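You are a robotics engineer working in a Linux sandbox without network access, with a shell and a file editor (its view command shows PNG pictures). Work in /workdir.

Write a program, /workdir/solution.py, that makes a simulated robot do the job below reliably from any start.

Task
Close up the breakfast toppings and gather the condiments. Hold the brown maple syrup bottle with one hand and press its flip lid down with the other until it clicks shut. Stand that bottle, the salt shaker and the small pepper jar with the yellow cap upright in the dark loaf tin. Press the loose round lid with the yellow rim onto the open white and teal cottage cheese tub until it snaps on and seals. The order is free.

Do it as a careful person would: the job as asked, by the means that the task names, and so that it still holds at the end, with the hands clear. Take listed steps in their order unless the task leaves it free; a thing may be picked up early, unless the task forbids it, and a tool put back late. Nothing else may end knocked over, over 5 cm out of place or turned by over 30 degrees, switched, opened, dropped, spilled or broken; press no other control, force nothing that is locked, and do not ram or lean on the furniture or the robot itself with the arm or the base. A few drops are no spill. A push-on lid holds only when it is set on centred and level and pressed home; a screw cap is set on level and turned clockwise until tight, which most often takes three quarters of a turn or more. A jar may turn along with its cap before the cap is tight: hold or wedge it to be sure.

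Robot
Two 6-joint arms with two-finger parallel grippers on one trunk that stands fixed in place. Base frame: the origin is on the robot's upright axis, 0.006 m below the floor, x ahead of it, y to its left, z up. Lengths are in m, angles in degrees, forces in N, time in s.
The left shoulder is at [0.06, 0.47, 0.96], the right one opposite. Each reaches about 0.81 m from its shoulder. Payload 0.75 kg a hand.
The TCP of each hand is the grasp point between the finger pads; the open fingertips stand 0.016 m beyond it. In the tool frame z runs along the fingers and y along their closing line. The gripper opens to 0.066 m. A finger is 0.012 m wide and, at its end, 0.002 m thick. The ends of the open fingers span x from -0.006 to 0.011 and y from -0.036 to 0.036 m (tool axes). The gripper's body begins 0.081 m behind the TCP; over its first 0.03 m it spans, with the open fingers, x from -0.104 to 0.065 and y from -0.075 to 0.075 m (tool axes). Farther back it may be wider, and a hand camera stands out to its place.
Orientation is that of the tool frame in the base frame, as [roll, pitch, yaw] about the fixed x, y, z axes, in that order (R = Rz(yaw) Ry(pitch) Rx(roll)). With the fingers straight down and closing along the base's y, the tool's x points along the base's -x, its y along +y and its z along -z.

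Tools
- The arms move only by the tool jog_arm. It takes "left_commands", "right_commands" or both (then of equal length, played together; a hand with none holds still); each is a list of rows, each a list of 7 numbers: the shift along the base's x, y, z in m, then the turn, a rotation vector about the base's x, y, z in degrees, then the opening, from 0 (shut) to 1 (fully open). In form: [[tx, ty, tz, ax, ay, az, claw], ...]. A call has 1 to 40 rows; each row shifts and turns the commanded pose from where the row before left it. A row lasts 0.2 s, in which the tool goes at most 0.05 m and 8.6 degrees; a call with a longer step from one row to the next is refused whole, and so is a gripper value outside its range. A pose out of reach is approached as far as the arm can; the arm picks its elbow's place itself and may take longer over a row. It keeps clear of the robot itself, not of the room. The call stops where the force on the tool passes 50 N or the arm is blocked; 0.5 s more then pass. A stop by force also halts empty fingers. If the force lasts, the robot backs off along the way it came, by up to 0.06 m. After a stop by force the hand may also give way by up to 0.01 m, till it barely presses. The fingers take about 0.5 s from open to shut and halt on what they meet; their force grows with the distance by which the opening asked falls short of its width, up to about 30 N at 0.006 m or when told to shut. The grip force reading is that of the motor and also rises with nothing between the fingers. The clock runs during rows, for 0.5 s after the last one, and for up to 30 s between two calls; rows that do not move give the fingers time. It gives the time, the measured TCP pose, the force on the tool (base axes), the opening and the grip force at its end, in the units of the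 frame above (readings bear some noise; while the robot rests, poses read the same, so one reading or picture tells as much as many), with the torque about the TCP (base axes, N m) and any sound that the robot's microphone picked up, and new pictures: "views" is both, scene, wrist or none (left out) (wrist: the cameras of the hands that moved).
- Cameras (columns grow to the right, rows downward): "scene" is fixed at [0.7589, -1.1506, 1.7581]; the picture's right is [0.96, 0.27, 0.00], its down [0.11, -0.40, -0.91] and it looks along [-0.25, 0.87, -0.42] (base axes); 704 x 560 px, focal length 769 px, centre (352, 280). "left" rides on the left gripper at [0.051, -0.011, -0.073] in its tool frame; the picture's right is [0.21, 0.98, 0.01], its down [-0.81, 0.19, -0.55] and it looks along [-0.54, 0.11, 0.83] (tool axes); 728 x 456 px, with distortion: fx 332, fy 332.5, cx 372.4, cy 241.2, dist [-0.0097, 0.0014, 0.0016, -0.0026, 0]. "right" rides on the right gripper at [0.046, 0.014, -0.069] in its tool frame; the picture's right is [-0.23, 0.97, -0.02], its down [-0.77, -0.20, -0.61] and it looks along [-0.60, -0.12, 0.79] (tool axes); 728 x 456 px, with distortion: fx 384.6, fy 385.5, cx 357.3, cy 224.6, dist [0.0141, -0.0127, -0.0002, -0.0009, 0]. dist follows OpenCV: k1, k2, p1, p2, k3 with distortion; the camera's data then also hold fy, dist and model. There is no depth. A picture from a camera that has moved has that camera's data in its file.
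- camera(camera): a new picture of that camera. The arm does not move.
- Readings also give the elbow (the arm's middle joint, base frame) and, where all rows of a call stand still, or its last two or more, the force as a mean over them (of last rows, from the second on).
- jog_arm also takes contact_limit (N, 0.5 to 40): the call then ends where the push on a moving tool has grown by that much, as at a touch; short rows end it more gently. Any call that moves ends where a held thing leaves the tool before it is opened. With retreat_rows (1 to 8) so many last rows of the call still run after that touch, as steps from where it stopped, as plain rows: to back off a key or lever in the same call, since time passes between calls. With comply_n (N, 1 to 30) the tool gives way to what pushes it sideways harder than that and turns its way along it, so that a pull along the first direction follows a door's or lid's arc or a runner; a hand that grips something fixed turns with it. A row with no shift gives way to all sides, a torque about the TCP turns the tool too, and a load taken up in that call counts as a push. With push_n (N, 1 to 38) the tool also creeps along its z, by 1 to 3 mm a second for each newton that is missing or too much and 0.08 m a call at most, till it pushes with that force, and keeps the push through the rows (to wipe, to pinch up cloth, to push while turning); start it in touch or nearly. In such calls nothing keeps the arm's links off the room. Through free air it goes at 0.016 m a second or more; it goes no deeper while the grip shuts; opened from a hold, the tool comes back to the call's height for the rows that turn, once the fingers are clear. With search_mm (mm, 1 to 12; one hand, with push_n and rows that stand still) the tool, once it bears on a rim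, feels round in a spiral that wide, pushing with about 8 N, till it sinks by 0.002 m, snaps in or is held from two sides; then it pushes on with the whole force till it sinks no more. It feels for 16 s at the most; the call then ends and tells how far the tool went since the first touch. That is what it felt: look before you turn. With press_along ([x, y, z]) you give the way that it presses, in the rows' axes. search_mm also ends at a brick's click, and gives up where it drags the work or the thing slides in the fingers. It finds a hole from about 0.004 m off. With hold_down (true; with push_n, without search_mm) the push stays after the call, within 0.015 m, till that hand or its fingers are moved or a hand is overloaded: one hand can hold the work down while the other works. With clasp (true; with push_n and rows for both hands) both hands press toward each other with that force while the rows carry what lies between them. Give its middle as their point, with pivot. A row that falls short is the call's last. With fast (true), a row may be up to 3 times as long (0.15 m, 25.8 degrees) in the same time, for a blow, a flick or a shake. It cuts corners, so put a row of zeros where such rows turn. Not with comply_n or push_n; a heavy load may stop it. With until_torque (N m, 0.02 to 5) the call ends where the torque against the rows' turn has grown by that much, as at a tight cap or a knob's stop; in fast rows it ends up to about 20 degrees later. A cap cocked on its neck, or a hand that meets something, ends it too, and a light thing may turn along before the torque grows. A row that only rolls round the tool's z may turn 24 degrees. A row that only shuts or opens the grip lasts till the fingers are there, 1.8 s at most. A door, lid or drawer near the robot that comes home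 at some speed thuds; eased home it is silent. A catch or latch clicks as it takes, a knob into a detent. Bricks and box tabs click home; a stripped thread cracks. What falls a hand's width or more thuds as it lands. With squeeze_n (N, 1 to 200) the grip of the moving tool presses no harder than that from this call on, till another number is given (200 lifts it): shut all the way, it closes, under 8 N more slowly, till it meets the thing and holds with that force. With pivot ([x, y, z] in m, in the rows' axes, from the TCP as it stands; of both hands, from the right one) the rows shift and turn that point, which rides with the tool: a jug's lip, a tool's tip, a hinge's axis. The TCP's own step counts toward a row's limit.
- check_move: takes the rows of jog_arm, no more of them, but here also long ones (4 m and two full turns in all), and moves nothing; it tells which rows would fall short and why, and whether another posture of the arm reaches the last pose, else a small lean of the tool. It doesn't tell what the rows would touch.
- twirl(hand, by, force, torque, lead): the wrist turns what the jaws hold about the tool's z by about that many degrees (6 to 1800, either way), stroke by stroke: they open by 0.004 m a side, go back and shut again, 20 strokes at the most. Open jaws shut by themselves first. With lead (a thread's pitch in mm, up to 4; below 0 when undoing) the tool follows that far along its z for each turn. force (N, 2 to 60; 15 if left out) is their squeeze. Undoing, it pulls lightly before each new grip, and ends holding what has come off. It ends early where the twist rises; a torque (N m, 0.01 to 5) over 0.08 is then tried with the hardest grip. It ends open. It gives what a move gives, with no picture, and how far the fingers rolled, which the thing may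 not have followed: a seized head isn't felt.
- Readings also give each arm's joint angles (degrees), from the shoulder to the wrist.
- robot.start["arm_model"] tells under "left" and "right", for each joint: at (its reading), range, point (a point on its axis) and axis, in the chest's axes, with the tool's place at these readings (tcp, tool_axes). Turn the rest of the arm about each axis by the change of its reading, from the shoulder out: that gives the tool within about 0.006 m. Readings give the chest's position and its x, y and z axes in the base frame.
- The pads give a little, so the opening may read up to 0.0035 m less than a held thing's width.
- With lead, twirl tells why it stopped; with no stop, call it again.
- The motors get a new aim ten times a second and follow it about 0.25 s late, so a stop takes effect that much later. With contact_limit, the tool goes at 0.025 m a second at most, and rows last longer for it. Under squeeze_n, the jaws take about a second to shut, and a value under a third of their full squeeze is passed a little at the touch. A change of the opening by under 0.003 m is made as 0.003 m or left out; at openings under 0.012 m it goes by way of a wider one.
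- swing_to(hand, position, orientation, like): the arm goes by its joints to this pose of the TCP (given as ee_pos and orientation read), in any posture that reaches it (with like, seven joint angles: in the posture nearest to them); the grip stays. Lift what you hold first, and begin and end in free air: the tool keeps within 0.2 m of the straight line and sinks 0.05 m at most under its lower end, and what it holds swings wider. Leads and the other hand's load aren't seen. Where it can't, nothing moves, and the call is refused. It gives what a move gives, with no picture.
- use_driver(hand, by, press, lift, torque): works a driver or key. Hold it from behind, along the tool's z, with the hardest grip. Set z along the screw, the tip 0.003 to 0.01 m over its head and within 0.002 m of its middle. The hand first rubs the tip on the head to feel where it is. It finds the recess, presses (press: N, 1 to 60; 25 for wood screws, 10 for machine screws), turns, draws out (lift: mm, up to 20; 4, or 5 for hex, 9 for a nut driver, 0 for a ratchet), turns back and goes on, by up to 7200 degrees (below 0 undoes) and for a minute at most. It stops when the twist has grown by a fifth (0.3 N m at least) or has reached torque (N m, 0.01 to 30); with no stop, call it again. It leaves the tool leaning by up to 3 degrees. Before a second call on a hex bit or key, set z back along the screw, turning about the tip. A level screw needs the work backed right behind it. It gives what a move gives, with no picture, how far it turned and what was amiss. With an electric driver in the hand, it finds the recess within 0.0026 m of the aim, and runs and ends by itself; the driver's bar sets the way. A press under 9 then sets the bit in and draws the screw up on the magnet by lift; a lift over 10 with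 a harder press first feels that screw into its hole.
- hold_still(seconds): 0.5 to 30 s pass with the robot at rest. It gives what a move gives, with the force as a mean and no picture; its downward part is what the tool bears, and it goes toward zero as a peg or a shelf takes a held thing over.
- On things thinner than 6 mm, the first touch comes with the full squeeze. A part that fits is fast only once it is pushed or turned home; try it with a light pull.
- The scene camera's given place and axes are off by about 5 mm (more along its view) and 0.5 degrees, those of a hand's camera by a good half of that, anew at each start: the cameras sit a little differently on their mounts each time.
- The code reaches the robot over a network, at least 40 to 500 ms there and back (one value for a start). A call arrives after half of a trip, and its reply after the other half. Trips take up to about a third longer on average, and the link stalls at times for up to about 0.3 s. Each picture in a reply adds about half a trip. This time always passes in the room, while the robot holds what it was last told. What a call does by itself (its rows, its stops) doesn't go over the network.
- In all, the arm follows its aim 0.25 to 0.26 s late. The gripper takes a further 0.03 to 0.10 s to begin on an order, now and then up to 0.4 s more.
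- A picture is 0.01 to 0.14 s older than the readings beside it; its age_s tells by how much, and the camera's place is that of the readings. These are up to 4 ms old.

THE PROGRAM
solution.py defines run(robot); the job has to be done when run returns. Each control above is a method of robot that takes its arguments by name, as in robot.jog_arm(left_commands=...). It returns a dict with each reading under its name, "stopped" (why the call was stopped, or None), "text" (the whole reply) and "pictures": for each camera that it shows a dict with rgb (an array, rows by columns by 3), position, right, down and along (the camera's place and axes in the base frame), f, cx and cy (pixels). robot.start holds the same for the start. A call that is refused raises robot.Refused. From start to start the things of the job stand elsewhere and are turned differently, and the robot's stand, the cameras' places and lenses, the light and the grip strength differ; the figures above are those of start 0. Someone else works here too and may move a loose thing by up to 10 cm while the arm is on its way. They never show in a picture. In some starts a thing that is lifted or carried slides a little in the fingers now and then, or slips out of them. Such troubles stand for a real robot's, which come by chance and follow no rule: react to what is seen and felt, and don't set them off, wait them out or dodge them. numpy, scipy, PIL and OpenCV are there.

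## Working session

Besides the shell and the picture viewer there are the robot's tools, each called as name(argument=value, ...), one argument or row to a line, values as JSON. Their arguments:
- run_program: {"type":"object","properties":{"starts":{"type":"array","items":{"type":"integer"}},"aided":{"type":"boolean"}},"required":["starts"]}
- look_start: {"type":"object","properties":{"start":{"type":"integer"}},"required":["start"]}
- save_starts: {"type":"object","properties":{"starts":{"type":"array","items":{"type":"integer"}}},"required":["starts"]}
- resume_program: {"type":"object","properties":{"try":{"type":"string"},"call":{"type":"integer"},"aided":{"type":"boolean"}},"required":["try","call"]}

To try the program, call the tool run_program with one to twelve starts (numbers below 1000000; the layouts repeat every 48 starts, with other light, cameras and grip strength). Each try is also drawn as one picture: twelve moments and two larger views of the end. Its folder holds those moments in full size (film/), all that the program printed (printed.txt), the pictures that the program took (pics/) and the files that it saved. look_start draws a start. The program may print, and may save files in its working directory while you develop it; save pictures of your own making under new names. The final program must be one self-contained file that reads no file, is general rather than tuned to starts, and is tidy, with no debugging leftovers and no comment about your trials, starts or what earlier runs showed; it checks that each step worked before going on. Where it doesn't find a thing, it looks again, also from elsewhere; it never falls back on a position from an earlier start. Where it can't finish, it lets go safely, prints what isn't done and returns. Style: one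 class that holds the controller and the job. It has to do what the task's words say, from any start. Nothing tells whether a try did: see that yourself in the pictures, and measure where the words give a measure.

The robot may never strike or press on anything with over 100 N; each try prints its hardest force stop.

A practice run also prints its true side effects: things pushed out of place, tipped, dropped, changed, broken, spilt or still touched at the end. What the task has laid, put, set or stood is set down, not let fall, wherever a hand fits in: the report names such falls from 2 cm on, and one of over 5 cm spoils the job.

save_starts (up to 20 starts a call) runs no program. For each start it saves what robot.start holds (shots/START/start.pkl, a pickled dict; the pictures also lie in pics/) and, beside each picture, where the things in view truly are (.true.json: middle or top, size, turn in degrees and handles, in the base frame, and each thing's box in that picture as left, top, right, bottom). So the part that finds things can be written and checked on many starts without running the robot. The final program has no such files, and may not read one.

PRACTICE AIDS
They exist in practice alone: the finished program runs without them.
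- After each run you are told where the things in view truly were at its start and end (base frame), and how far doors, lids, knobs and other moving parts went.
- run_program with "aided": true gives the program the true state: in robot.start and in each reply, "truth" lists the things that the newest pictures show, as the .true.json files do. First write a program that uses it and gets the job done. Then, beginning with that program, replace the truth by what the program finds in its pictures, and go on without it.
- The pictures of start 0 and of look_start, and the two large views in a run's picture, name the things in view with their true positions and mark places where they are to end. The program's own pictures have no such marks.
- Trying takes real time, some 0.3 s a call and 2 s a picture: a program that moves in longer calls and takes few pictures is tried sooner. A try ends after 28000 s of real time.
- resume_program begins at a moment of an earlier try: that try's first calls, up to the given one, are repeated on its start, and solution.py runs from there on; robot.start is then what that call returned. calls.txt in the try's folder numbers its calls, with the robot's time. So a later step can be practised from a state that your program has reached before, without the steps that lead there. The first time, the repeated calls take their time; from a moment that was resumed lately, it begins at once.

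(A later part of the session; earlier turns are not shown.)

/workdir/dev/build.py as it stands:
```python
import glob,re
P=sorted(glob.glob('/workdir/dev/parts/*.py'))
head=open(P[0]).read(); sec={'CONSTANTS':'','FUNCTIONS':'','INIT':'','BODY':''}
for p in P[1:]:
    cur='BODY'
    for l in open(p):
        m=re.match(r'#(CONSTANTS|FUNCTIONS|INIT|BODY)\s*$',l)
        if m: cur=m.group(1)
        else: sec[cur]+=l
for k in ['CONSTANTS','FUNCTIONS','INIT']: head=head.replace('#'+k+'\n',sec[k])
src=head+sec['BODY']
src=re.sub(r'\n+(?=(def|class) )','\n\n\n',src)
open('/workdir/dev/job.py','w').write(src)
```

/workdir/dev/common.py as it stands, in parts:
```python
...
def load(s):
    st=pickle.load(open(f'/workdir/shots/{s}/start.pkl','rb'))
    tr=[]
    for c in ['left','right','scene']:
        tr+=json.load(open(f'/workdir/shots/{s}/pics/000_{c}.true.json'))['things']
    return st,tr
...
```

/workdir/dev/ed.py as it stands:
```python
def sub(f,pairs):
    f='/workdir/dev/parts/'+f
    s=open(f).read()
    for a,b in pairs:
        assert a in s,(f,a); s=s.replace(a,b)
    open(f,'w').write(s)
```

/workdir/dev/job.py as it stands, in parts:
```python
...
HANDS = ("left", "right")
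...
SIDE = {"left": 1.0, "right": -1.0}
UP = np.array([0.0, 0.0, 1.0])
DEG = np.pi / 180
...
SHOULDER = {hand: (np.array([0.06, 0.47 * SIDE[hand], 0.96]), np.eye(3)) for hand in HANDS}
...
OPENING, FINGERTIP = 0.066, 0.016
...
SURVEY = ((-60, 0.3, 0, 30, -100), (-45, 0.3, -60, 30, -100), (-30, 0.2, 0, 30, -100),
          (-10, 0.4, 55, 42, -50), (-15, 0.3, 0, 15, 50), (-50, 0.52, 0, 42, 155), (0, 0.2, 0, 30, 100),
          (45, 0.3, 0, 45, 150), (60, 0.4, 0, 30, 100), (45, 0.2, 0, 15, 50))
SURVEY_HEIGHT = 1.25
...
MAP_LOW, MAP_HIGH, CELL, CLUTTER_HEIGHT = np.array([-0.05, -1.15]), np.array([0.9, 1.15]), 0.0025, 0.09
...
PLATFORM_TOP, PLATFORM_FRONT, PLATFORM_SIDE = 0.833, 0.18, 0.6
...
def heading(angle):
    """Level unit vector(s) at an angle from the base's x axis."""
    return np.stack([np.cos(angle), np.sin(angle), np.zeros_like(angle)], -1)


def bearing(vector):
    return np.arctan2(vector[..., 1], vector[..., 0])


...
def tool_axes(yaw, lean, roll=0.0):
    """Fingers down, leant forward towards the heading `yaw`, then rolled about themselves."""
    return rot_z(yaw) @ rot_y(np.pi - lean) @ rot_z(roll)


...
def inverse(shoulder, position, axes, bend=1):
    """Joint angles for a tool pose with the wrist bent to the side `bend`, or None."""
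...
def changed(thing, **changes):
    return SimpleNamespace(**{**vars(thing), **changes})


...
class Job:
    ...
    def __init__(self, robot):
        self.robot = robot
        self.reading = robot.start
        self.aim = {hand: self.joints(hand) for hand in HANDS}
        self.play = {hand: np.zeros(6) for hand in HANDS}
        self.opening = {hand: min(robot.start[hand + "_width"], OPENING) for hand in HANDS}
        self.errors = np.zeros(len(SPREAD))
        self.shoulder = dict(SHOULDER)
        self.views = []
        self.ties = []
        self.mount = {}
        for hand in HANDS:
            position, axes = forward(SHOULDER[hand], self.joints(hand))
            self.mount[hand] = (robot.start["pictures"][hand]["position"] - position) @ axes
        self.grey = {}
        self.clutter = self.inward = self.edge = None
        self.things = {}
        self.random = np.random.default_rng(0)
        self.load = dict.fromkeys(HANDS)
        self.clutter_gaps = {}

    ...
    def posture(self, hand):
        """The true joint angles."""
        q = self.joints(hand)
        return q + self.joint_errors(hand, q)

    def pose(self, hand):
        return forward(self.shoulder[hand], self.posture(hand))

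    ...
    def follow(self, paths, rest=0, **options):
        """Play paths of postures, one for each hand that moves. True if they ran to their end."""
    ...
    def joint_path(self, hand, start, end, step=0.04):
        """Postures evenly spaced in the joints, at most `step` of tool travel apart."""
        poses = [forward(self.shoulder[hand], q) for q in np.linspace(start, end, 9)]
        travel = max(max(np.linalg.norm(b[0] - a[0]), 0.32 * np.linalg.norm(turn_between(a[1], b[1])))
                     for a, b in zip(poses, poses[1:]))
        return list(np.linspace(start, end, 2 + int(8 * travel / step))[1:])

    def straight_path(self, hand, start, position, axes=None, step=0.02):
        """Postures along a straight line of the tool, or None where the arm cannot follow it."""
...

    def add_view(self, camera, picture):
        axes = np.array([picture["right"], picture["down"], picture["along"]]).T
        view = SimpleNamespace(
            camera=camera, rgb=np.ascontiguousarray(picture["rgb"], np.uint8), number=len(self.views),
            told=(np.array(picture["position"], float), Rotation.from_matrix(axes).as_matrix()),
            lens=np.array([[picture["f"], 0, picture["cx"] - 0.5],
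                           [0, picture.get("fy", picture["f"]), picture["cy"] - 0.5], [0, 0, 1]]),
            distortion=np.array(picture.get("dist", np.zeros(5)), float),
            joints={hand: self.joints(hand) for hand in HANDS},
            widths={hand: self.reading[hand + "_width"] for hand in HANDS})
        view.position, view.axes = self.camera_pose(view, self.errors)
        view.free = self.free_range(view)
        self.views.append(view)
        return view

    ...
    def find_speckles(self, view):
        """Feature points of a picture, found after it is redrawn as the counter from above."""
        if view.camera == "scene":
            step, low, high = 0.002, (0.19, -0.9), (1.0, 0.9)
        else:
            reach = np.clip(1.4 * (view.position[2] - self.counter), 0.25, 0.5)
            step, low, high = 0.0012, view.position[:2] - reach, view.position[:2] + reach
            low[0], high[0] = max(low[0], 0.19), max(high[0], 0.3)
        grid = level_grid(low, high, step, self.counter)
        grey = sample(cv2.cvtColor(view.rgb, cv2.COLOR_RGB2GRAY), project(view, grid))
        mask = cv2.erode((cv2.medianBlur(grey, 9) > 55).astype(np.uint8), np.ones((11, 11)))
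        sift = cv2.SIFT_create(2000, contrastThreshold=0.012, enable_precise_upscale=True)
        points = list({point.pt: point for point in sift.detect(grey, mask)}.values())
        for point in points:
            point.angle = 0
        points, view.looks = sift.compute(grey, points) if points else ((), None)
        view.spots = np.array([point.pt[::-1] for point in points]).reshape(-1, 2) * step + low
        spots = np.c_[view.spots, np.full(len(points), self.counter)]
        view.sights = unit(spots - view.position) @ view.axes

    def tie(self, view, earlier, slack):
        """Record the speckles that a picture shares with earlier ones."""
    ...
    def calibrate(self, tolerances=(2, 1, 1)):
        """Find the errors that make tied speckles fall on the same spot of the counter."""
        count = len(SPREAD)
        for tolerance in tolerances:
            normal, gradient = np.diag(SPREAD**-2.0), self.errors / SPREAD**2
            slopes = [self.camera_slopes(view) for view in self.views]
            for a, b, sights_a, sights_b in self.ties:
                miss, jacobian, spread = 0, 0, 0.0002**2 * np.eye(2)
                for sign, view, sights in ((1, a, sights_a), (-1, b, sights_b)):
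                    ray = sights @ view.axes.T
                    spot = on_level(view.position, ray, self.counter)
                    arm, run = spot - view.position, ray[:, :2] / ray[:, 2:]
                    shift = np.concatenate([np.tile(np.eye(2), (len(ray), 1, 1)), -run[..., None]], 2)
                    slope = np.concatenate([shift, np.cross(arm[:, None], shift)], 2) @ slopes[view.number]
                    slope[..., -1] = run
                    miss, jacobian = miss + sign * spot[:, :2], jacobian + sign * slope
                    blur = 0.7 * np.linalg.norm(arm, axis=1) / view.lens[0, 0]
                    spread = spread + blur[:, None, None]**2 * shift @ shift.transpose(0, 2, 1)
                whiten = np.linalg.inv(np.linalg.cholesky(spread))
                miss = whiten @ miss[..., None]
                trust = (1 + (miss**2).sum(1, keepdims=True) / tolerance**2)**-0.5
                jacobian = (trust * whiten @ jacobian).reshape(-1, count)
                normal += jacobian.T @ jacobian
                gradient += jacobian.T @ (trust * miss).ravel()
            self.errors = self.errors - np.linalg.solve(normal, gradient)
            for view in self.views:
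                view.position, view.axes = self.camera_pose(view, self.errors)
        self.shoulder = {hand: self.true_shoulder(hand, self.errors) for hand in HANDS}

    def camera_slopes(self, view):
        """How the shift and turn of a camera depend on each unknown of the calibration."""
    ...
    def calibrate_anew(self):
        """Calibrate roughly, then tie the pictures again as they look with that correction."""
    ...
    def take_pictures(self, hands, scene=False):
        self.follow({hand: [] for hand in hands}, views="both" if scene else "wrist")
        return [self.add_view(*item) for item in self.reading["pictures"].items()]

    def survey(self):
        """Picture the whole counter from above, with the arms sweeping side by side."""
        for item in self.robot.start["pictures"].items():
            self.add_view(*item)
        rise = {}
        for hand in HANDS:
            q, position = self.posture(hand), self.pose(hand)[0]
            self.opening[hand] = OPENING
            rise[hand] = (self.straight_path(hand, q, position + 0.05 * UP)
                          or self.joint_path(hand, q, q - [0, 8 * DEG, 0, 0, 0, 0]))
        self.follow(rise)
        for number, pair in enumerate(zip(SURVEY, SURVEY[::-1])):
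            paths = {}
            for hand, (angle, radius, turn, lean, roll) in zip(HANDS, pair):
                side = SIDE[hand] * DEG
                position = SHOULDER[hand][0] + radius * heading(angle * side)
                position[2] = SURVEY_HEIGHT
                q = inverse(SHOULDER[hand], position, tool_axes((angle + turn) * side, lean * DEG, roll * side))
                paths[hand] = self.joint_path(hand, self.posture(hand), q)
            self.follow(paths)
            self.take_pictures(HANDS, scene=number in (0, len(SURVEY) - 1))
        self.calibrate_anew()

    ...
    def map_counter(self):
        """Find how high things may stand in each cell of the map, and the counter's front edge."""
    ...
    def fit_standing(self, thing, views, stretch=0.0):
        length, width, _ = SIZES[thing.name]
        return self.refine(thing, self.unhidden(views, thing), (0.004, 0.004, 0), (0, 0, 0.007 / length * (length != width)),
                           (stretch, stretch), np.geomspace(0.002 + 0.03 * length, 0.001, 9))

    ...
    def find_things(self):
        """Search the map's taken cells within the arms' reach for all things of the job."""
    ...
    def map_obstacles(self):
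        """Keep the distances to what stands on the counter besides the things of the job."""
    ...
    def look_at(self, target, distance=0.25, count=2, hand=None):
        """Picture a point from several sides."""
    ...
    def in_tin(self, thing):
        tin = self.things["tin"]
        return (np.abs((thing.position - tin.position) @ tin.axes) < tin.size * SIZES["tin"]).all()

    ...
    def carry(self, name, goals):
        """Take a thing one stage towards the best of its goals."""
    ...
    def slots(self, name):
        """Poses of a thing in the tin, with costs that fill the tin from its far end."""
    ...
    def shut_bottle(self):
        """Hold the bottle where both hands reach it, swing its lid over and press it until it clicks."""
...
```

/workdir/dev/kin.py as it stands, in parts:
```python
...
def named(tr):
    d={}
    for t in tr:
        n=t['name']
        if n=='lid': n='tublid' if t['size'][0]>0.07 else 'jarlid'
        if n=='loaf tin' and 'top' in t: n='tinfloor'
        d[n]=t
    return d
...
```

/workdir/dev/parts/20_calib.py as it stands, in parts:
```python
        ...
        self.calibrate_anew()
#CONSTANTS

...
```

```bash
cd /workdir/dev; ls ../runs/019_start0/pics | head -8; du -sh ../runs; df -h /workdir | tail -1; python - <<'E'
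from ed import sub
f='parts/20_calib.py'; s=open(f).read()
a=s.index('    def survey(self):'); b=s.index('#CONSTANTS')
s=s[:a]+'''    def survey(self, aside):
        """Picture the counter from above, with both arms sweeping round the bearing `aside`."""
        for number, pair in enumerate(zip(SURVEY, SURVEY[::-1])):
            paths = {}
            for hand, (angle, radius, turn, lean, roll) in zip(HANDS, pair):
                side = SIDE[hand] * DEG
                position = SHOULDER[hand][0] + radius * heading(aside + angle * side)
                position[2] = SURVEY_HEIGHT
                axes = tool_axes(aside + (angle + turn) * side, lean * DEG, roll * side)
                paths[hand] = self.joint_path(hand, self.posture(hand), inverse(SHOULDER[hand], position, axes))
            self.follow(paths)
            self.views += self.take_pictures(HANDS, scene=number in (0, len(SURVEY) - 1))
        self.calibrate_anew()
        self.map_counter()

    def raise_hands(self):
        rise = {}
        for hand in HANDS:
            q, position = self.posture(hand), self.pose(hand)[0]
            self.opening[hand] = OPENING
            rise[hand] = (self.straight_path(hand, q, position + 0.05 * UP)
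                          or self.joint_path(hand, q, q - [0, 8 * DEG, 0, 0, 0, 0]))
        self.follow(rise)
'''+s[b:]
open(f,'w').write(s)
sub('20_calib.py',[("def add_view","def make_view"),("self.add_view","self.make_view"),(" number=len(self.views),",""),("        self.views.append(view)\n",""),
("            slopes = [self.camera_slopes(view) for view in self.views]\n","            for view in self.views:\n                view.slopes = self.camera_slopes(view)\n"),
("slopes[view.number]","view.slopes"),
("""            for view in self.views:
                self.tie(view, self.views[:view.number], slack)""","""            for number, view in enumerate(self.views):
                self.tie(view, self.views[:number], slack)"""),
("            low[0], high[0] = max(low[0], 0.19), max(high[0], 0.3)\n","            front = PLATFORM_FRONT if abs(view.position[1]) < PLATFORM_SIDE else MAP_LOW[0]\n            low[0], high[0] = max(low[0], front), max(high[0], 0.3)\n"),
("        mask = cv2.erode((cv2.medianBlur(grey, 9) > 55).astype(np.uint8), np.ones((11, 11)))\n","        mask = cv2.erode(np.uint8((cv2.medianBlur(grey, 9) > 55) & (grid @ self.inward > self.edge)), np.ones((11, 11)))\n"),
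])
sub('20_calib.py',[("            front = PLATFORM_FRONT if abs(view.position[1]) < PLATFORM_SIDE else MAP_LOW[0]\n            low[0], high[0] = max(low[0], front), max(high[0], 0.3)\n","            low[0], high[0] = max(low[0], PLATFORM_FRONT - 0.3 * abs(self.inward[1])), max(high[0], 0.3)\n")])
sub('30_map.py',[("        self.clutter = self.inward = self.edge = None\n","        self.clutter = None\n        self.inward, self.edge = heading(0.0), PLATFORM_FRONT\n")])
E
cat > parts/90_job.py <<'E'

    # ---------------------------------------------------------------- the job

    def take_stock(self):
        """Calibrate the arms and find the counter and all things, looking again where that is needed."""
        self.views = [self.make_view(*item) for item in self.robot.start["pictures"].items()]
        self.raise_hands()
        self.survey(0)
        if abs(bearing(self.inward)) > 15 * DEG:
            self.survey(bearing(self.inward))
        self.find_things()
        if min(thing.fit for thing in self.things.values()) < 0.25:
            self.survey(0.5 * bearing(self.inward) + 20 * DEG)
            self.find_things()
        self.map_obstacles()
        for hand in HANDS:
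            if sum(a.camera == b.camera == hand for a, b, _, _ in self.ties) < 6:
                foot = np.r_[SHOULDER[hand][0][:2], self.counter]
                self.views += self.look_at(foot + (self.edge + 0.1 - foot @ self.inward) * self.inward, 0.3, 7, hand)
                self.calibrate_anew()
                self.things = {name: self.fit_standing(changed(thing, position=np.r_[thing.position[:2], self.counter]), self.views)
                               for name, thing in self.things.items()}
E
python build.py
cat > rec.py <<'E'
"dev harness: records every call, logs to a file, keeps state for resumes"
import os
os.environ['OMP_NUM_THREADS']=os.environ['OPENBLAS_NUM_THREADS']='1'
import pickle,sys,time,traceback,numpy as np,cv2
from kin import named
cv2.setNumThreads(1)
np.set_printoptions(precision=4,suppress=True,linewidth=200,legacy='1.25')
LOG=None
def log(*a):
    global LOG
    if LOG is None: LOG=open('dev.txt','w')
    print(*a,file=LOG,flush=True)
class Rec:
    def __init__(s,robot):
        s._r=robot; s.start=robot.start; s.Refused=robot.Refused; s.L=[]; s.keep(robot.start); s.truth=named(robot.start.get('truth') or [])
    def keep(s,r):
        s.L.append({**r,'pictures':{c:{k:v for k,v in p.items() if k!='rgb'} for c,p in (r.get('pictures') or {}).items()}})
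    def __getattr__(s,n):
        f=getattr(s._r,n)
        def g(**kw):
            r=f(**kw); s.keep({**r,'call':(n,kw)}); new=named(r.get('truth') or [])
            hs=[h for h in('left','right') if h+'_commands' in kw or kw.get('hand')==h]
            x=[l for l in r['text'].split('\n') if not l.startswith(('left_','right_','chest','time','head pan','taken')) and 'joints allow' not in l]
            who=[f.name for f in traceback.extract_stack()[-8:-1] if f.name not in('run','<module>','follow','move','g','w')]
            if n!='camera': log(f'  #{len(s.L)-1}',r.get('time_s'),'/'.join(who[-3:]),*[f"{h[0]}{len(kw.get(h+'_commands',[]))} {r[h+'_ee_pos']} F{r[h+'_contact_force']} w{r[h+'_width']} {r[h+'_grasp_force']}" for h in hs],r['stopped'] or '',x or '')
            for k,t in new.items():
                o=s.truth.get(k)
                if o and 'centre' in t and k!='jarlid' and (abs(t['now']-o['now'])>2 if 'now' in t else np.abs(np.subtract(t['centre'],o['centre'])).max()>.0015 or abs(t.get('tilt',0)-o.get('tilt',0))>1):
                    log('      TRUE',k,t['centre'],'by',(np.subtract(t['centre'],o['centre'])*1e3).round(),'tilt',t.get('tilt'),'yaw',t.get('yaw'),t.get('now',''))
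            s.truth.update(new)
            return r
        return g
    def save(s): pickle.dump(s.L,open('log.pkl','wb'))
def dump(j,name=None):
    n=len(j.robot.L)-1
    d={k:v for k,v in vars(j).items() if k not in('robot','views','ties','reading') and not callable(v)}; pickle.dump(d,open(f'{name or "s%d"%n}.pkl','wb')); log('STATE at call',n,'cpu',round(time.process_time()))
def restore(j,path):
    vars(j).update(pickle.load(open(path,'rb')))
E
cat > exp.py <<'E'
from rec import *
from job import *
K={'tub':'dairy tub','lid':'tublid','bottle':'maple flavor bottle','jar':'spice jar','salt':'salt shaker','tin':'loaf tin'}
def sg(g): return f'{g.hand[0]} h{g.height} l{g.lean/DEG:.0f} r{g.roll/DEG:.0f} c{g.cost:.1f} q{(g.path[1]/DEG).round()}'
def st(t): return f'{t.name} {t.position} yaw{bearing(t.axes[:,0])/DEG:.0f} tilt{np.arccos(min(1,t.axes[2,2]))/DEG:.1f} fit{t.fit:.2f}/{getattr(t,"usual",0):.2f} s{t.sight:.1f}'
class X(Job):
    def plan_carry(s,n,goals):
        r=super().plan_carry(n,goals); log('PLAN',n,round(r[0],1),sg(r[1]),'->',sg(r[2]),r[2].thing.position); return r
    def confirm(s,n,h):
        p=s.things[n].position; r=super().confirm(n,h); log('CONFIRM',st(r),'shift',((r.position-p)*1e3).round(1)); return r
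    def notice(s,v):
        r=super().notice(v)
        for n in r: log('NOTICED',st(s.things[n]))
        return r
    def locate(s,n,*a):
        p=s.things[n].position; r=super().locate(n,*a); log('LOCATED',st(s.things[n]),'shift',((s.things[n].position-p)*1e3).round(1)); return r
    def take_stock(s):
        super().take_stock(); log('counter',s.counter,'edge',s.edge,s.inward,{h:sum(a.camera==b.camera==h for a,b,_,_ in s.ties) for h in HANDS})
        for n,t in s.things.items(): log('FOUND',st(t),t.size,((t.position-s.robot.truth[K[n]]['centre'])[:2]*1e3).round() if K[n] in s.robot.truth else '',round(t.flap/DEG))
E
cat > ../solution.py <<'E'
import sys,time
sys.path.insert(0,'/workdir/dev')
from exp import *
def run(robot):
    r=Rec(robot); j=X(r)
    try:
        j.take_stock()
        for n in ('salt','jar','bottle'):
            for k in range(5):
                dump(j)
                try: j.shut_bottle() if j.things[n].flap else j.carry(n,j.slots(n))
                except RuntimeError as e:
                    log('TROUBLE',e); print(e)
                    if 'moved' not in str(e): return
                if j.in_tin(j.things[n]): break
        dump(j)
    finally: r.save()
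E
```

```text
000_left.json
000_left.png
000_right.json
000_right.png
000_scene.json
000_scene.png
003_left.json
003_left.png
1.3G	../runs
/dev/vda        252G  3.0G   79G   4% /
```

run_program(
  starts=[3,12,36,22],
  aided=true,
)

```text
start 3: the program ran to its end; ended at 138 s after 51 calls; force stops 0; side effects: none; picture: runs/020_start3/film.png
truly, at the start (base frame, m): maple flavor bottle middle [0.321, -0.012, 0.985], turned -155.0 degrees; maple flavor bottle flip lid middle [0.338, -0.047, 1.08], turned to 147.7 degrees (shut 0.0, open 150.0); spice jar middle [0.325, 0.345, 0.951], turned 128.0 degrees; salt shaker middle [0.259, -0.085, 0.945], turned 101.0 degrees; dairy tub middle [0.524, -0.204, 0.955], turned 153.0 degrees; lid middle [0.325, 0.345, 0.997], turned 128.0 degrees; rolling pin middle [0.4, 0.581, 0.928], turned -120.0 degrees; flour ramekin middle [0.307, -0.66, 0.922], turned -112.0 degrees; cereal bowl middle [0.555, -0.389, 0.934], turned -78.0 degrees; lid middle [0.303, -0.202, 0.903], turned -129.0 degrees; butter pack middle [0.619, -0.531, 0.918], turned -115.0 degrees; teaspoon middle [0.558, -0.635, 0.906], turned -34.0 degrees; pastry blender middle [0.374, -0.809, 0.913], turned -94.0 degrees
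truly, at the end (base frame, m): maple flavor bottle middle [0.321, -0.012, 0.985], turned -155.0 degrees; maple flavor bottle flip lid middle [0.338, -0.047, 1.08], turned to 147.7 degrees (shut 0.0, open 150.0); loaf tin top [0.519, 0.032, 0.903], turned -142.0 degrees; spice jar middle [0.325, 0.345, 0.951], turned 128.0 degrees; salt shaker middle [0.566, 0.065, 0.95], turned 59.0 degrees; dairy tub middle [0.524, -0.204, 0.955], turned 153.0 degrees; lid middle [0.325, 0.345, 0.997], turned 128.0 degrees; loaf tin middle [0.519, 0.032, 0.935], turned -142.0 degrees; flour ramekin middle [0.307, -0.66, 0.922], turned -112.0 degrees; cereal bowl middle [0.555, -0.389, 0.934], turned -78.0 degrees; lid middle [0.303, -0.202, 0.903], turned -129.0 degrees
truly, parts that move: maple flavor bottle flip lid turns from 0 (shut) to 150 (open) degrees: 147.7 at the start, 147.7 to 147.7 on the way, 147.7 at the end; kitchen scale tare button slides from 0 (shut) to 2 (open) mm: -0 at the start, -0 to -0 on the way, -0 at the end; island middle drawer slides from 0 (shut) to 416 (open) mm: 0 at the start, 0 to 0 on the way, 0 at the end
the salt is not to be seen

start 12: the program ran to its end; ended at 359 s after 139 calls; force stops 0; side effects: none; picture: runs/020_start12/film.png
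truly, at the start (base frame, m): maple flavor bottle middle [0.275, -0.017, 0.884], turned -113.0 degrees; maple flavor bottle flip lid middle [0.306, -0.03, 0.973], turned to 141.5 degrees (shut 0.0, open 150.0); loaf tin top [0.501, -0.001, 0.809], turned 97.0 degrees; spice jar middle [0.367, 0.167, 0.853], turned 16.0 degrees; salt shaker middle [0.276, -0.144, 0.846], turned 26.0 degrees; dairy tub middle [0.46, -0.202, 0.857], turned 152.0 degrees; lid middle [0.367, 0.167, 0.895], turned 16.0 degrees; lid middle [0.355, -0.245, 0.81], turned -47.0 degrees; loaf tin middle [0.501, -0.001, 0.838], turned 97.0 degrees; cereal bowl middle [0.583, -0.37, 0.836], turned -93.0 degrees; flour ramekin middle [0.301, -0.532, 0.827], turned -38.0 degrees
truly, at the end (base frame, m): maple flavor bottle middle [0.507, -0.056, 0.888], turned 165.0 degrees; maple flavor bottle flip lid middle [0.507, -0.055, 0.971], turned to -0.0 degrees (shut 0.0, open 150.0); spice jar middle [0.5, -0.001, 0.856], turned -106.0 degrees; salt shaker middle [0.501, 0.059, 0.85], turned 64.0 degrees; dairy tub middle [0.46, -0.202, 0.857], turned 152.0 degrees; lid middle [0.5, -0.001, 0.898], turned -106.0 degrees; loaf tin middle [0.501, -0.001, 0.838], turned 97.0 degrees; plastic measuring cup middle [0.722, -0.237, 0.845], turned -104.0 degrees; cereal bowl middle [0.583, -0.37, 0.836], turned -93.0 degrees; lid middle [0.355, -0.245, 0.81], turned -47.0 degrees; island middle drawer middle [0.461, 0.027, 0.673], slid to 0.0 (shut 0.0, open 0.378); teaspoon middle [0.57, -0.499, 0.811], turned -38.0 degrees; glass batter bowl middle [0.917, 0.04, 0.866], turned -109.0 degrees; rolling pin middle [0.307, 0.637, 0.832], turned -109.0 degrees
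truly, parts that move: maple flavor bottle flip lid turns from 0 (shut) to 150 (open) degrees: 141.5 at the start, -0 to 141.5 on the way, -0 at the end; island middle drawer slides from 0 (shut) to 378 (open) mm: 0 at the start, 0 to 0 on the way, 0 at the end

start 36: the program ran to its end; ended at 440 s after 179 calls; force stops 0; side effects: none; picture: runs/020_start36/film.png
truly, at the start (base frame, m): maple flavor bottle middle [0.446, -0.495, 1.02], turned -148.0 degrees; maple flavor bottle flip lid middle [0.466, -0.528, 1.12], turned to 143.3 degrees (shut 0.0, open 150.0); spice jar middle [0.503, -0.376, 0.985], turned 69.0 degrees; salt shaker middle [0.298, -0.669, 0.976], turned 13.0 degrees; dairy tub middle [0.335, -0.827, 0.99], turned -28.0 degrees; lid middle [0.503, -0.376, 1.033], turned 69.0 degrees; loaf tin middle [0.615, -0.591, 0.969], turned 39.0 degrees; lid middle [0.183, -0.793, 0.936], turned -135.0 degrees
truly, at the end (base frame, m): maple flavor bottle middle [0.562, -0.603, 1.025], turned -154.0 degrees; maple flavor bottle flip lid middle [0.562, -0.603, 1.119], turned to -0.0 degrees (shut 0.0, open 150.0); loaf tin top [0.615, -0.59, 0.936], turned 39.0 degrees; spice jar middle [0.624, -0.583, 0.989], turned 108.0 degrees; salt shaker middle [0.677, -0.55, 0.98], turned 72.0 degrees; dairy tub middle [0.335, -0.827, 0.99], turned -28.0 degrees; lid middle [0.624, -0.583, 1.037], turned 108.0 degrees; loaf tin middle [0.615, -0.59, 0.969], turned 39.0 degrees; island middle drawer middle [0.527, -0.659, 0.782], slid to 0.0 (shut 0.0, open 0.429); biscuit ring middle [0.937, -0.478, 0.973], turned -70.0 degrees
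truly, parts that move: maple flavor bottle flip lid turns from 0 (shut) to 150 (open) degrees: 143.3 at the start, -0 to 150 on the way, -0 at the end; island middle drawer slides from 0 (shut) to 429 (open) mm: 0 at the start, 0 to 0 on the way, 0 at the end

start 22: the program ran to its end; ended at 315 s after 129 calls; force stops 0; side effects: none; picture: runs/020_start22/film.png
truly, at the start (base frame, m): maple flavor bottle middle [0.238, 0.138, 0.882], turned 48.0 degrees; maple flavor bottle flip lid middle [0.212, 0.162, 0.968], turned to 149.7 degrees (shut 0.0, open 150.0); loaf tin top [0.545, 0.273, 0.807], turned 61.0 degrees; spice jar middle [0.285, -0.019, 0.85], turned 147.0 degrees; salt shaker middle [0.298, 0.321, 0.843], turned -17.0 degrees; dairy tub middle [0.422, -0.045, 0.855], turned 130.0 degrees; flour ramekin middle [0.305, -0.491, 0.825], turned -143.0 degrees; lid middle [0.285, -0.019, 0.892], turned 147.0 degrees; loaf tin middle [0.545, 0.273, 0.836], turned 61.0 degrees; pastry blender middle [0.361, -0.664, 0.815], turned -90.0 degrees; teaspoon middle [0.494, -0.412, 0.81], turned -5.0 degrees
truly, at the end (base frame, m): maple flavor bottle middle [0.518, 0.207, 0.885], turned -51.0 degrees; maple flavor bottle flip lid middle [0.517, 0.206, 0.968], turned to -0.0 degrees (shut 0.0, open 150.0); loaf tin top [0.545, 0.273, 0.807], turned 61.0 degrees; spice jar middle [0.55, 0.268, 0.854], turned -174.0 degrees; salt shaker middle [0.569, 0.32, 0.847], turned 124.0 degrees; dairy tub middle [0.422, -0.045, 0.855], turned 130.0 degrees; lid middle [0.55, 0.268, 0.896], turned -174.0 degrees; loaf tin middle [0.545, 0.273, 0.836], turned 61.0 degrees; biscuit ring middle [0.648, 0.45, 0.844], turned -19.0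 degrees; glass batter bowl middle [0.821, 0.149, 0.864], turned -109.0 degrees; flour ramekin middle [0.305, -0.491, 0.825], turned -143.0 degrees; rolling pin middle [0.314, 0.617, 0.829], turned -54.0 degrees
truly, parts that move: maple flavor bottle flip lid turns from 0 (shut) to 150 (open) degrees: 149.7 at the start, -0 to 149.7 on the way, -0 at the end; island middle drawer slides from 0 (shut) to 377 (open) mm: 0 at the start, 0 to 0 on the way, 0 at the end
```

```bash
cd /workdir/runs; grep -v "survey\|look_at" 020_start12/dev.txt | cut -c1-190 | sed 's/shut_bottle/sb/; s/take_pictures/pic/; s/maple flavor //' | head -150
```

```text
  #1 1.4 take_stock/take_stock/raise_hands l3 [0.2741, 0.0731, 1.1669] F[-0.7, 1.4, -8.1] w0.0659 0.0 r3 [0.3007, -0.1871, 1.1552] F[-10.2, -11.0, -11.9] w0.0659 0.1  
counter 0.8028699382027823 edge 0.23417810283835142 [1.     0.0079 0.    ] {'left': 43, 'right': 46}
FOUND tin [ 0.4998 -0.0021  0.8029] yaw98 tilt0.0 fit0.67/0.67 s11.5 [0.8793 0.8793 0.8757] [-1. -1.] 0
FOUND bottle [ 0.2714 -0.0178  0.8029] yaw-113 tilt0.0 fit0.62/0.62 s7.8 [0.8823 0.8823 0.8782] [-4. -1.] 144
FOUND tub [ 0.4589 -0.2032  0.8029] yaw0 tilt0.0 fit0.64/0.64 s8.6 [0.8814 0.8814 0.8848] [-1. -1.] 0
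FOUND lid [ 0.3529 -0.2473  0.8029] yaw0 tilt0.0 fit0.77/0.77 s8.8 [0.8777 0.8777 0.8506] [-2. -2.] 0
FOUND jar [0.3641 0.1662 0.8029] yaw0 tilt0.0 fit0.68/0.68 s10.0 [0.8874 0.8874 0.8811] [-3. -1.] 0
FOUND salt [ 0.2742 -0.1462  0.8029] yaw0 tilt0.0 fit0.31/0.31 s7.0 [0.8219 0.8219 0.8619] [-2. -2.] 0
STATE at call 21 cpu 53
PLAN salt 2.1 l h0.068 l45 r0 c0.8 q[-83.  55.  49.  46.  61. -81.] -> l h0.068 l45 r0 c0.9 q[-57.  48.  63.  49.  65. -95.] [0.4999 0.0618 0.8072]
  #22 87.6 grasp/park/go r12 [0.284, -0.4605, 1.229] F[2.7, 2.1, -6.6] w0.0659 0.0  
  #23 96.7 carry/grasp/go l40 [0.1784, -0.1238, 0.9566] F[-0.1, 20.8, 0.3] w0.0659 0.1  
  #24 98.1 carry/grasp/go l2 [0.1772, -0.1425, 0.9114] F[0.2, 19.6, 2.5] w0.0659 0.1  
  #25 99.2 confirm/confirm/pic l1 [0.1769, -0.1431, 0.9109] F[-0.6, 20.9, 1.9] w0.0659 0.0  
CONFIRM salt [ 0.2765 -0.1461  0.8029] yaw0 tilt0.0 fit0.40/0.31 s1.0 shift [2.3 0.1 0. ]
  #26 101.6 carry/grasp/line l4 [0.2267, -0.1429, 0.9085] F[-1.6, 26.8, -0.1] w0.0499 0.1  
  #27 102.8 grasp/line/settle l1 [0.23, -0.1435, 0.908] F[-3.0, 26.9, 0.3] w0.0499 0.0  
  #28 104.8 carry/grasp/line l5 [0.2639, -0.1526, 0.8723] F[-3.7, 26.8, 1.7] w0.0499 0.1  
  #29 106.0 grasp/line/settle l1 [0.2647, -0.1557, 0.874] F[-1.2, 5.7, 3.1] w0.0499 0.1  
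  #30 107.1 grasp/line/settle l1 [0.2613, -0.1512, 0.8639] F[3.0, -31.7, -4.2] w0.0499 0.0  
  #31 108.2 grasp/line/settle l1 [0.2621, -0.1571, 0.877] F[0.3, 4.7, -6.9] w0.0499 0.0  
  #32 109.4 grasp/line/settle l1 [0.2615, -0.1554, 0.8761] F[3.8, -28.0, -4.5] w0.0499 0.0  
  #33 111.1 carry/grasp/set_fingers l3 [0.2612, -0.155, 0.876] F[4.0, -17.0, -0.2] w0.0308 24.1  
  #34 112.8 _run_code/carry/line l4 [0.2601, -0.153, 0.8996] F[0.6, -1.2, -9.0] w0.0308 24.0  
      TRUE salt shaker [0.274, -0.143, 0.87] by [-2.  2. 23.] tilt 1 yaw 26.0 
  #35 119.7 _run_code/carry/go l28 [0.4906, 0.0497, 0.9724] F[-13.6, 19.8, -3.5] w0.0308 24.4  
      TRUE salt shaker [0.499, 0.061, 0.943] by [225. 204.  73.] tilt 1 yaw 64.0 
  #36 120.8 _run_code/carry/settle l1 [0.492, 0.0467, 0.964] F[0.4, -2.7, 4.3] w0.0308 24.2  
      TRUE salt shaker [0.5, 0.058, 0.935] by [ 1. -3. -8.] tilt 0 yaw 64.0 
  #37 122.0 _run_code/carry/settle l1 [0.4921, 0.0485, 0.9609] F[12.4, -22.4, -0.1] w0.0308 23.6  
      TRUE salt shaker [0.5, 0.06, 0.932] by [ 0.  2. -3.] tilt 1 yaw 64.0 
  #38 123.2 _run_code/carry/settle l1 [0.4923, 0.0487, 0.9607] F[13.3, -23.1, -0.5] w0.0308 23.7  
  #39 124.3 _run_code/carry/settle l1 [0.4914, 0.0491, 0.9606] F[15.3, -26.2, -0.6] w0.0308 24.1  
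  #40 125.4 _run_code/carry/pic l1 [0.4913, 0.0492, 0.9605] F[15.5, -25.8, -0.9] w0.0308 23.9  
  #41 128.0 _run_code/carry/line l6 [0.4929, 0.0506, 0.898] F[1.8, -4.7, 4.9] w0.0308 24.3  
      TRUE salt shaker [0.502, 0.063, 0.87] by [  3.   2. -62.] tilt 0 yaw 65.0 
  #42 129.1 carry/line/settle l1 [0.4928, 0.0494, 0.8888] F[-12.6, 19.7, 0.9] w0.0308 24.5  
      TRUE salt shaker [0.502, 0.062, 0.861] by [ 0. -1. -9.] tilt 0 yaw 65.0 
  #43 130.2 carry/line/settle l1 [0.4927, 0.047, 0.8883] F[-5.4, 8.0, 2.0] w0.0308 24.2  
      TRUE salt shaker [0.501, 0.06, 0.86] by [-1. -2. -1.] tilt 1 yaw 64.0 
  #44 131.9 _run_code/carry/line l4 [0.4916, 0.0461, 0.8781] F[1.8, -4.6, 6.2] w0.0308 24.3  
      TRUE salt shaker [0.501, 0.059, 0.85] by [  0.  -1. -10.] tilt 1 yaw 64.0 
  #45 133.7 carry/release/set_fingers l3 [0.4916, 0.0455, 0.877] F[1.9, -5.1, 5.3] w0.0491 0.0  
  #46 135.9 carry/release/line l6 [0.4536, 0.0331, 0.9119] F[12.1, -19.1, -4.8] w0.0491 0.1  
LOCATED salt [0.4983 0.0596 0.8072] yaw98 tilt0.0 fit0.23/0.31 s6.0 shift [-1.6 -2.2  0. ]
STATE at call 54 cpu 56
PLAN jar 3.5 l h0.072 l30 r0 c0.0 q[ -59.   25.   98.   32.   67. -115.] -> l h0.072 l30 r0 c1.1 q[-41.  50.  51. -23.  58.  50.] [ 0.4998 -0.0021  0.8072]
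  #55 160.1 carry/grasp/go l10 [0.3304, 0.1316, 0.9426] F[1.4, -2.9, 5.9] w0.0659 0.2  
  #56 161.2 confirm/confirm/pic l1 [0.3304, 0.1315, 0.9423] F[0.6, -3.6, 6.4] w0.0659 0.0  
CONFIRM jar [0.3647 0.1672 0.8029] yaw0 tilt0.0 fit0.68/0.68 s1.0 shift [0.6 1.  0. ]
  #57 163.4 carry/grasp/line l2 [0.3369, 0.1336, 0.9291] F[1.2, -2.8, 4.3] w0.0608 0.1  
  #58 164.6 grasp/line/settle l1 [0.3404, 0.1362, 0.9281] F[3.3, -7.6, -2.4] w0.0608 0.1  
  #59 165.6 grasp/line/settle l1 [0.3407, 0.1352, 0.9288] F[-0.5, 2.2, -8.9] w0.0608 0.2  
  #60 166.8 grasp/line/settle l1 [0.3392, 0.1342, 0.9302] F[1.6, -0.8, -7.0] w0.0608 0.1  
  #61 169.1 carry/grasp/line l7 [0.3578, 0.1558, 0.8795] F[0.9, -3.3, 5.4] w0.0608 0.1  
  #62 170.3 grasp/line/settle l1 [0.3602, 0.1552, 0.8759] F[-7.9, 11.4, 1.7] w0.0608 0.1  
  #63 171.4 grasp/line/settle l1 [0.3615, 0.1535, 0.8768] F[-8.6, 12.7, 1.3] w0.0608 0.0  
  #64 173.2 carry/grasp/set_fingers l3 [0.3619, 0.1533, 0.8767] F[-8.3, 13.2, 2.0] w0.0398 23.8  
  #65 174.9 _run_code/carry/line l4 [0.3624, 0.1533, 0.9011] F[-0.3, 1.1, -10.2] w0.0398 24.0  
      TRUE spice jar [0.368, 0.166, 0.877] by [ 0.  0. 24.] tilt 0 yaw 16.0 
  #66 185.3 _run_code/carry/go l40 [0.4276, 0.0616, 1.0756] F[-16.6, 14.5, -10.2] w0.0398 24.6  
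      TRUE spice jar [0.428, 0.065, 1.052] by [  60. -101.  175.] tilt 8 yaw -98.0 
  #67 188.0 _run_code/carry/go l9 [0.4994, 0.0009, 0.9651] F[-25.0, 20.9, -8.5] w0.0398 24.1  
      TRUE spice jar [0.502, 0.003, 0.942] by [  74.  -62. -110.] tilt 2 yaw -107.0 
  #68 189.1 _run_code/carry/settle l1 [0.5014, -0.0037, 0.9589] F[27.8, -23.5, 3.2] w0.0398 24.3  
      TRUE spice jar [0.504, -0.001, 0.935] by [ 2. -4. -7.] tilt 1 yaw -107.0 
  #69 190.3 _run_code/carry/settle l1 [0.4977, -0.0051, 0.9671] F[29.0, -25.0, 3.9] w0.0398 23.9  
      TRUE spice jar [0.501, -0.003, 0.943] by [-3. -2.  8.] tilt 0 yaw -106.0 
  #70 191.4 _run_code/carry/pic l1 [0.4976, -0.005, 0.967] F[28.8, -24.1, 3.8] w0.0398 23.8  
  #71 194.2 _run_code/carry/line l7 [0.4977, -0.0033, 0.9015] F[4.1, -5.6, 5.0] w0.0398 24.1  
      TRUE spice jar [0.502, -0.001, 0.878] by [  1.   2. -65.] tilt 1 yaw -106.0 
  #72 195.3 carry/line/settle l1 [0.4985, -0.0047, 0.8933] F[-13.4, 10.2, 0.1] w0.0398 23.7  
      TRUE spice jar [0.503, -0.003, 0.87] by [ 1. -2. -8.] tilt 1 yaw -106.0 
  #73 197.2 _run_code/carry/line l4 [0.4966, -0.0033, 0.8796] F[-4.6, 3.3, 3.5] w0.0398 23.6  
      TRUE spice jar [0.5, -0.001, 0.856] by [ -3.   2. -14.] tilt 0 yaw -106.0 
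  #74 198.9 carry/release/set_fingers l3 [0.4963, -0.0033, 0.8773] F[-6.0, 3.8, 2.2] w0.0577 0.3  
  #75 201.4 carry/release/line l8 [0.4947, 0.0295, 0.9341] F[19.9, -17.6, -0.8] w0.0577 0.0  
LOCATED jar [ 0.4978 -0.0012  0.8072] yaw98 tilt0.0 fit0.67/0.68 s2.0 shift [-2.  1.  0.]
STATE at call 79 cpu 60
  #80 225.2 sb/grasp/go l37 [0.294, 0.0435, 0.9215] F[-9.7, 9.2, 3.7] w0.0659 0.1  
  #81 226.3 confirm/confirm/pic l1 [0.2944, 0.0432, 0.9211] F[-9.6, 7.4, 3.7] w0.0659 0.0  
CONFIRM bottle [ 0.2715 -0.0144  0.8029] yaw-108 tilt0.0 fit0.56/0.62 s0.7 shift [0.2 3.4 0. ]
  #82 228.2 sb/grasp/line l2 [0.2853, 0.0457, 0.904] F[12.2, -8.1, -7.8] w0.0659 0.1  
  #83 229.4 grasp/line/settle l1 [0.2838, 0.0425, 0.9063] F[11.2, -7.1, -7.5] w0.0659 0.0  
  #84 231.6 sb/grasp/line l6 [0.2657, -0.0077, 0.8877] F[-6.6, 11.2, 4.0] w0.0659 0.0  
  #85 232.7 grasp/line/settle l1 [0.2668, -0.008, 0.8871] F[-0.3, 2.0, -7.8] w0.0659 0.1  
  #86 233.8 grasp/line/settle l1 [0.2666, -0.0078, 0.8869] F[-1.3, 0.8, -8.3] w0.0659 0.0  
  #87 234.9 grasp/line/settle l1 [0.2669, -0.0082, 0.8875] F[-2.2, 1.3, -8.6] w0.0659 0.0  
  #88 236.1 grasp/line/settle l1 [0.2682, -0.0081, 0.8892] F[8.3, -12.2, -8.7] w0.0659 0.1  
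  #89 237.8 sb/grasp/set_fingers l3 [0.2686, -0.0076, 0.8898] F[8.4, -9.3, -1.9] w0.0433 24.4  
  #90 244.6 _run_code/sb/go r28 [0.3404, -0.0475, 1.0294] F[-17.6, -14.1, -6.2] w0.03 0.0  
  #91 245.7 confirm/confirm/pic r1 [0.3405, -0.0465, 1.0295] F[-16.7, -15.8, -6.8] w0.03 0.2  
CONFIRM bottle [ 0.271  -0.0194  0.8029] yaw-110 tilt0.0 fit0.52/0.62 s0.4 shift [-0.5 -5.   0. ]
  #92 248.2 _run_code/sb/set_fingers r3 [0.3405, -0.0465, 1.0292] F[-16.6, -14.5, -6.7] w0.0 19.0  
  #93 249.6 _run_code/sb/line r2 [0.3473, -0.0478, 1.0352] F[-17.8, -14.9, -6.7] w0.0 18.9  
  #94 250.8 _run_code/sb/pic l1 [0.2687, -0.0076, 0.8898] F[7.5, -10.2, -0.5] w0.0433 24.0 r1 [0.3477, -0.0474, 1.036] F[-18.6, -13.9, -6.4] w0.0 19.0  
  #95 253.9 _run_code/sb/line r9 [0.3489, -0.0503, 0.984] F[5.8, 4.0, 4.8] w0.0 19.0  
  #96 255.0 _run_code/sb/pic l1 [0.2687, -0.0076, 0.8899] F[7.9, -9.8, -1.5] w0.0433 23.6 r1 [0.3488, -0.0503, 0.9839] F[5.1, 5.2, 5.3] w0.0 19.1  
  #97 257.2 _run_code/sb/line r4 [0.3338, -0.0404, 0.9896] F[18.4, 15.3, 2.5] w0.0 18.4  
  #98 258.4 _run_code/sb/pic l1 [0.2687, -0.0076, 0.8899] F[7.3, -9.6, -1.0] w0.0433 24.0 r1 [0.3337, -0.0405, 0.9897] F[19.5, 16.5, 1.7] w0.0 18.9  
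  #99 260.7 _run_code/sb/line r5 [0.3208, -0.0337, 1.0097] F[2.7, 2.2, -6.8] w0.0 19.0  
      TRUE bottle flip lid [0.3, -0.027, 0.98] by [-7.  3.  7.] tilt None yaw None 105.3
  #100 261.9 _run_code/sb/pic l1 [0.2687, -0.0076, 0.8899] F[8.5, -9.6, -1.3] w0.0433 24.0 r1 [0.3203, -0.0333, 1.0105] F[4.1, 4.7, -6.5] w0.0 19.1  
  #101 264.0 _run_code/sb/line r4 [0.3001, -0.0306, 1.0177] F[16.3, 16.9, 3.3] w0.0 19.2  
      TRUE bottle flip lid [0.287, -0.022, 0.981] by [-13.   5.   0.] tilt None yaw None 61.0
  #102 265.2 _run_code/sb/pic l1 [0.2687, -0.0076, 0.8899] F[8.1, -9.7, -2.4] w0.0433 23.9 r1 [0.2991, -0.03, 1.0177] F[12.5, 12.2, 0.4] w0.0 18.6  
  #103 267.2 _run_code/sb/line r3 [0.2897, -0.024, 1.0175] F[16.6, 15.8, 2.7] w0.0 19.1  
      TRUE bottle flip lid [0.282, -0.019, 0.978] by [-4.  2. -3.] tilt None yaw None 42.4
  #104 268.3 _run_code/sb/pic l1 [0.2687, -0.0076, 0.8899] F[6.8, -9.4, -1.1] w0.0433 24.3 r1 [0.2896, -0.024, 1.0175] F[16.8, 15.8, 3.3] w0.0 19.2  
  #105 270.0 _run_code/sb/line r2 [0.2812, -0.0204, 1.0105] F[16.6, 16.0, 3.0] w0.0 18.9  
      TRUE bottle flip lid [0.277, -0.017, 0.972] by [-5.  2. -6.] tilt None yaw None 17.1
  #106 271.2 _run_code/sb/pic l1 [0.2687, -0.0076, 0.8899] F[7.1, -9.6, -2.0] w0.0433 24.3 r1 [0.281, -0.0203, 1.0105] F[16.5, 15.5, 2.0] w0.0 19.2  
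  #107 273.0 _run_code/sb/line r2 [0.2782, -0.019, 1.0087] F[2.8, 1.7, 5.2] w0.0 18.9  
      TRUE bottle flip lid [0.276, -0.017, 0.97] by [-1.  0. -2.] tilt None yaw None 10.4
  #108 274.1 _run_code/sb/pic l1 [0.2687, -0.0076, 0.8899] F[7.1, -10.1, -1.4] w0.0433 23.8 r1 [0.2781, -0.019, 1.0085] F[2.6, 0.7, 5.6] w0.0 18.9  
  #109 278.4 _run_code/sb/press r15 [0.2776, -0.0177, 1.006] F[4.6, 2.0, 14.3] w0.0 18.5  
      TRUE bottle flip lid [0.275, -0.016, 0.968] by [-1.  1. -2.] tilt None yaw None 4.0
  #110 280.0 sb/press/lift_off r3 [0.2778, -0.0193, 1.0208] F[-11.2, -11.3, -6.3] w0.0 19.0  
  #111 281.5 _run_code/sb/line r3 [0.2781, -0.0191, 1.0064] F[4.9, 3.5, 10.1] w0.0 19.3  
  #112 285.4 _run_code/sb/press r15 [0.2785, -0.0181, 1.0044] F[5.1, -0.3, 23.1] w0.0 19.0  ['heard: click']
      TRUE bottle flip lid [0.275, -0.015, 0.967] by [ 0.  1. -2.] tilt None yaw None -0.0
  #113 286.9 sb/press/lift_off r3 [0.2782, -0.0191, 1.0102] F[-11.1, -13.2, -4.9] w0.0 18.4  
  #114 288.4 sb/press/lift_off r3 [0.2793, -0.0172, 1.0387] F[-12.9, -14.3, -5.9] w0.0 19.6  
  #115 289.5 _run_code/sb/pic l1 [0.2689, -0.0066, 0.8903] F[7.2, -7.6, -1.0] w0.0429 24.2 r1 [0.2793, -0.0172, 1.0389] F[-12.2, -14.1, -6.6] w0.0 19.1  
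  #116 297.0 sb/park/go r29 [0.279, -0.4597, 1.2382] F[1.1, 0.6, -8.0] w0.0 18.3  
  #117 298.7 sb/release/set_fingers l3 [0.269, -0.0066, 0.8903] F[6.8, -8.2, -6.3] w0.0608 0.1  
  #118 301.0 sb/release/line l7 [0.2892, 0.0496, 0.9121] F[9.2, -10.2, -7.8] w0.0608 0.2  
STATE at call 118 cpu 62
PLAN bottle 1.6 r h0.169 l30 r0 c0.0 q[ 53.  23.  82.  31.  70. -87.] -> r h0.169 l30 r0 c0.1 q[44. 32. 66. -4. 52.  7.] [ 0.507  -0.0544  0.8072]
  #119 309.2 grasp/park/go l34 [0.2863, 0.4676, 1.2447] F[3.9, -1.8, -5.4] w0.0608 0.0  
  #120 315.8 carry/grasp/go r26 [0.289, -0.0395, 0.9972] F[2.0, 1.0, 5.7] w0.0659 0.0  
  #121 316.9 confirm/confirm/pic r1 [0.2891, -0.0391, 0.9963] F[2.7, 1.1, 6.3] w0.0659 0.1  
CONFIRM bottle [ 0.2706 -0.0181  0.8029] yaw-120 tilt0.0 fit0.53/0.62 s0.8 shift [-0.4  1.3  0. ]
  #122 319.4 carry/grasp/line r2 [0.2874, -0.0317, 0.9938] F[9.8, 8.6, -0.5] w0.055 0.0  
  #123 320.5 grasp/line/settle r1 [0.2885, -0.0307, 0.9957] F[-0.1, 0.7, -7.9] w0.055 0.1  
  #124 322.1 carry/grasp/line r3 [0.2804, -0.021, 0.9751] F[2.4, 0.9, 6.3] w0.055 0.0  
  #125 323.2 grasp/line/settle r1 [0.2809, -0.0183, 0.9711] F[-9.9, -12.1, -0.3] w0.055 0.1  
  #126 324.9 carry/grasp/set_fingers r3 [0.2817, -0.0179, 0.9711] F[-11.5, -13.8, 0.6] w0.0347 24.2  
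  #127 326.6 _run_code/carry/line r4 [0.2813, -0.0189, 0.9922] F[-1.0, 1.7, -12.9] w0.0347 23.7  
      TRUE bottle [0.275, -0.019, 0.905] by [ 0. -3. 21.] tilt 1 yaw -113.0 
  #128 334.0 _run_code/carry/go r31 [0.5032, -0.0646, 1.0564] F[-13.3, -11.2, -6.9] w0.0347 23.6  
      TRUE bottle [0.503, -0.06, 0.98] by [228. -41.  75.] tilt 1 yaw 165.0 
  #129 335.1 _run_code/carry/settle r1 [0.5085, -0.0611, 1.0507] F[1.9, 3.5, 3.2] w0.0347 23.8  
      TRUE bottle [0.508, -0.054, 0.975] by [ 5.  6. -5.] tilt 0 yaw 165.0 
  #130 336.3 _run_code/carry/pic r1 [0.5087, -0.061, 1.0503] F[4.2, 3.1, 4.1] w0.0347 24.0  
  #131 339.1 _run_code/carry/line r7 [0.5113, -0.0623, 0.9802] F[2.4, 1.7, 3.3] w0.0347 24.1  
      TRUE bottle [0.509, -0.054, 0.904] by [  1.   0. -70.] tilt 0 yaw 164.0 
  #132 340.2 carry/line/settle r1 [0.5107, -0.0631, 0.9757] F[13.5, 10.8, -0.5] w0.0347 24.0  
      TRUE bottle [0.508, -0.055, 0.9] by [-1. -1. -4.] tilt 0 yaw 164.0 
  #133 342.0 _run_code/carry/line r4 [0.5104, -0.0639, 0.9636] F[8.3, 6.5, 6.4] w0.0347 23.6  
```

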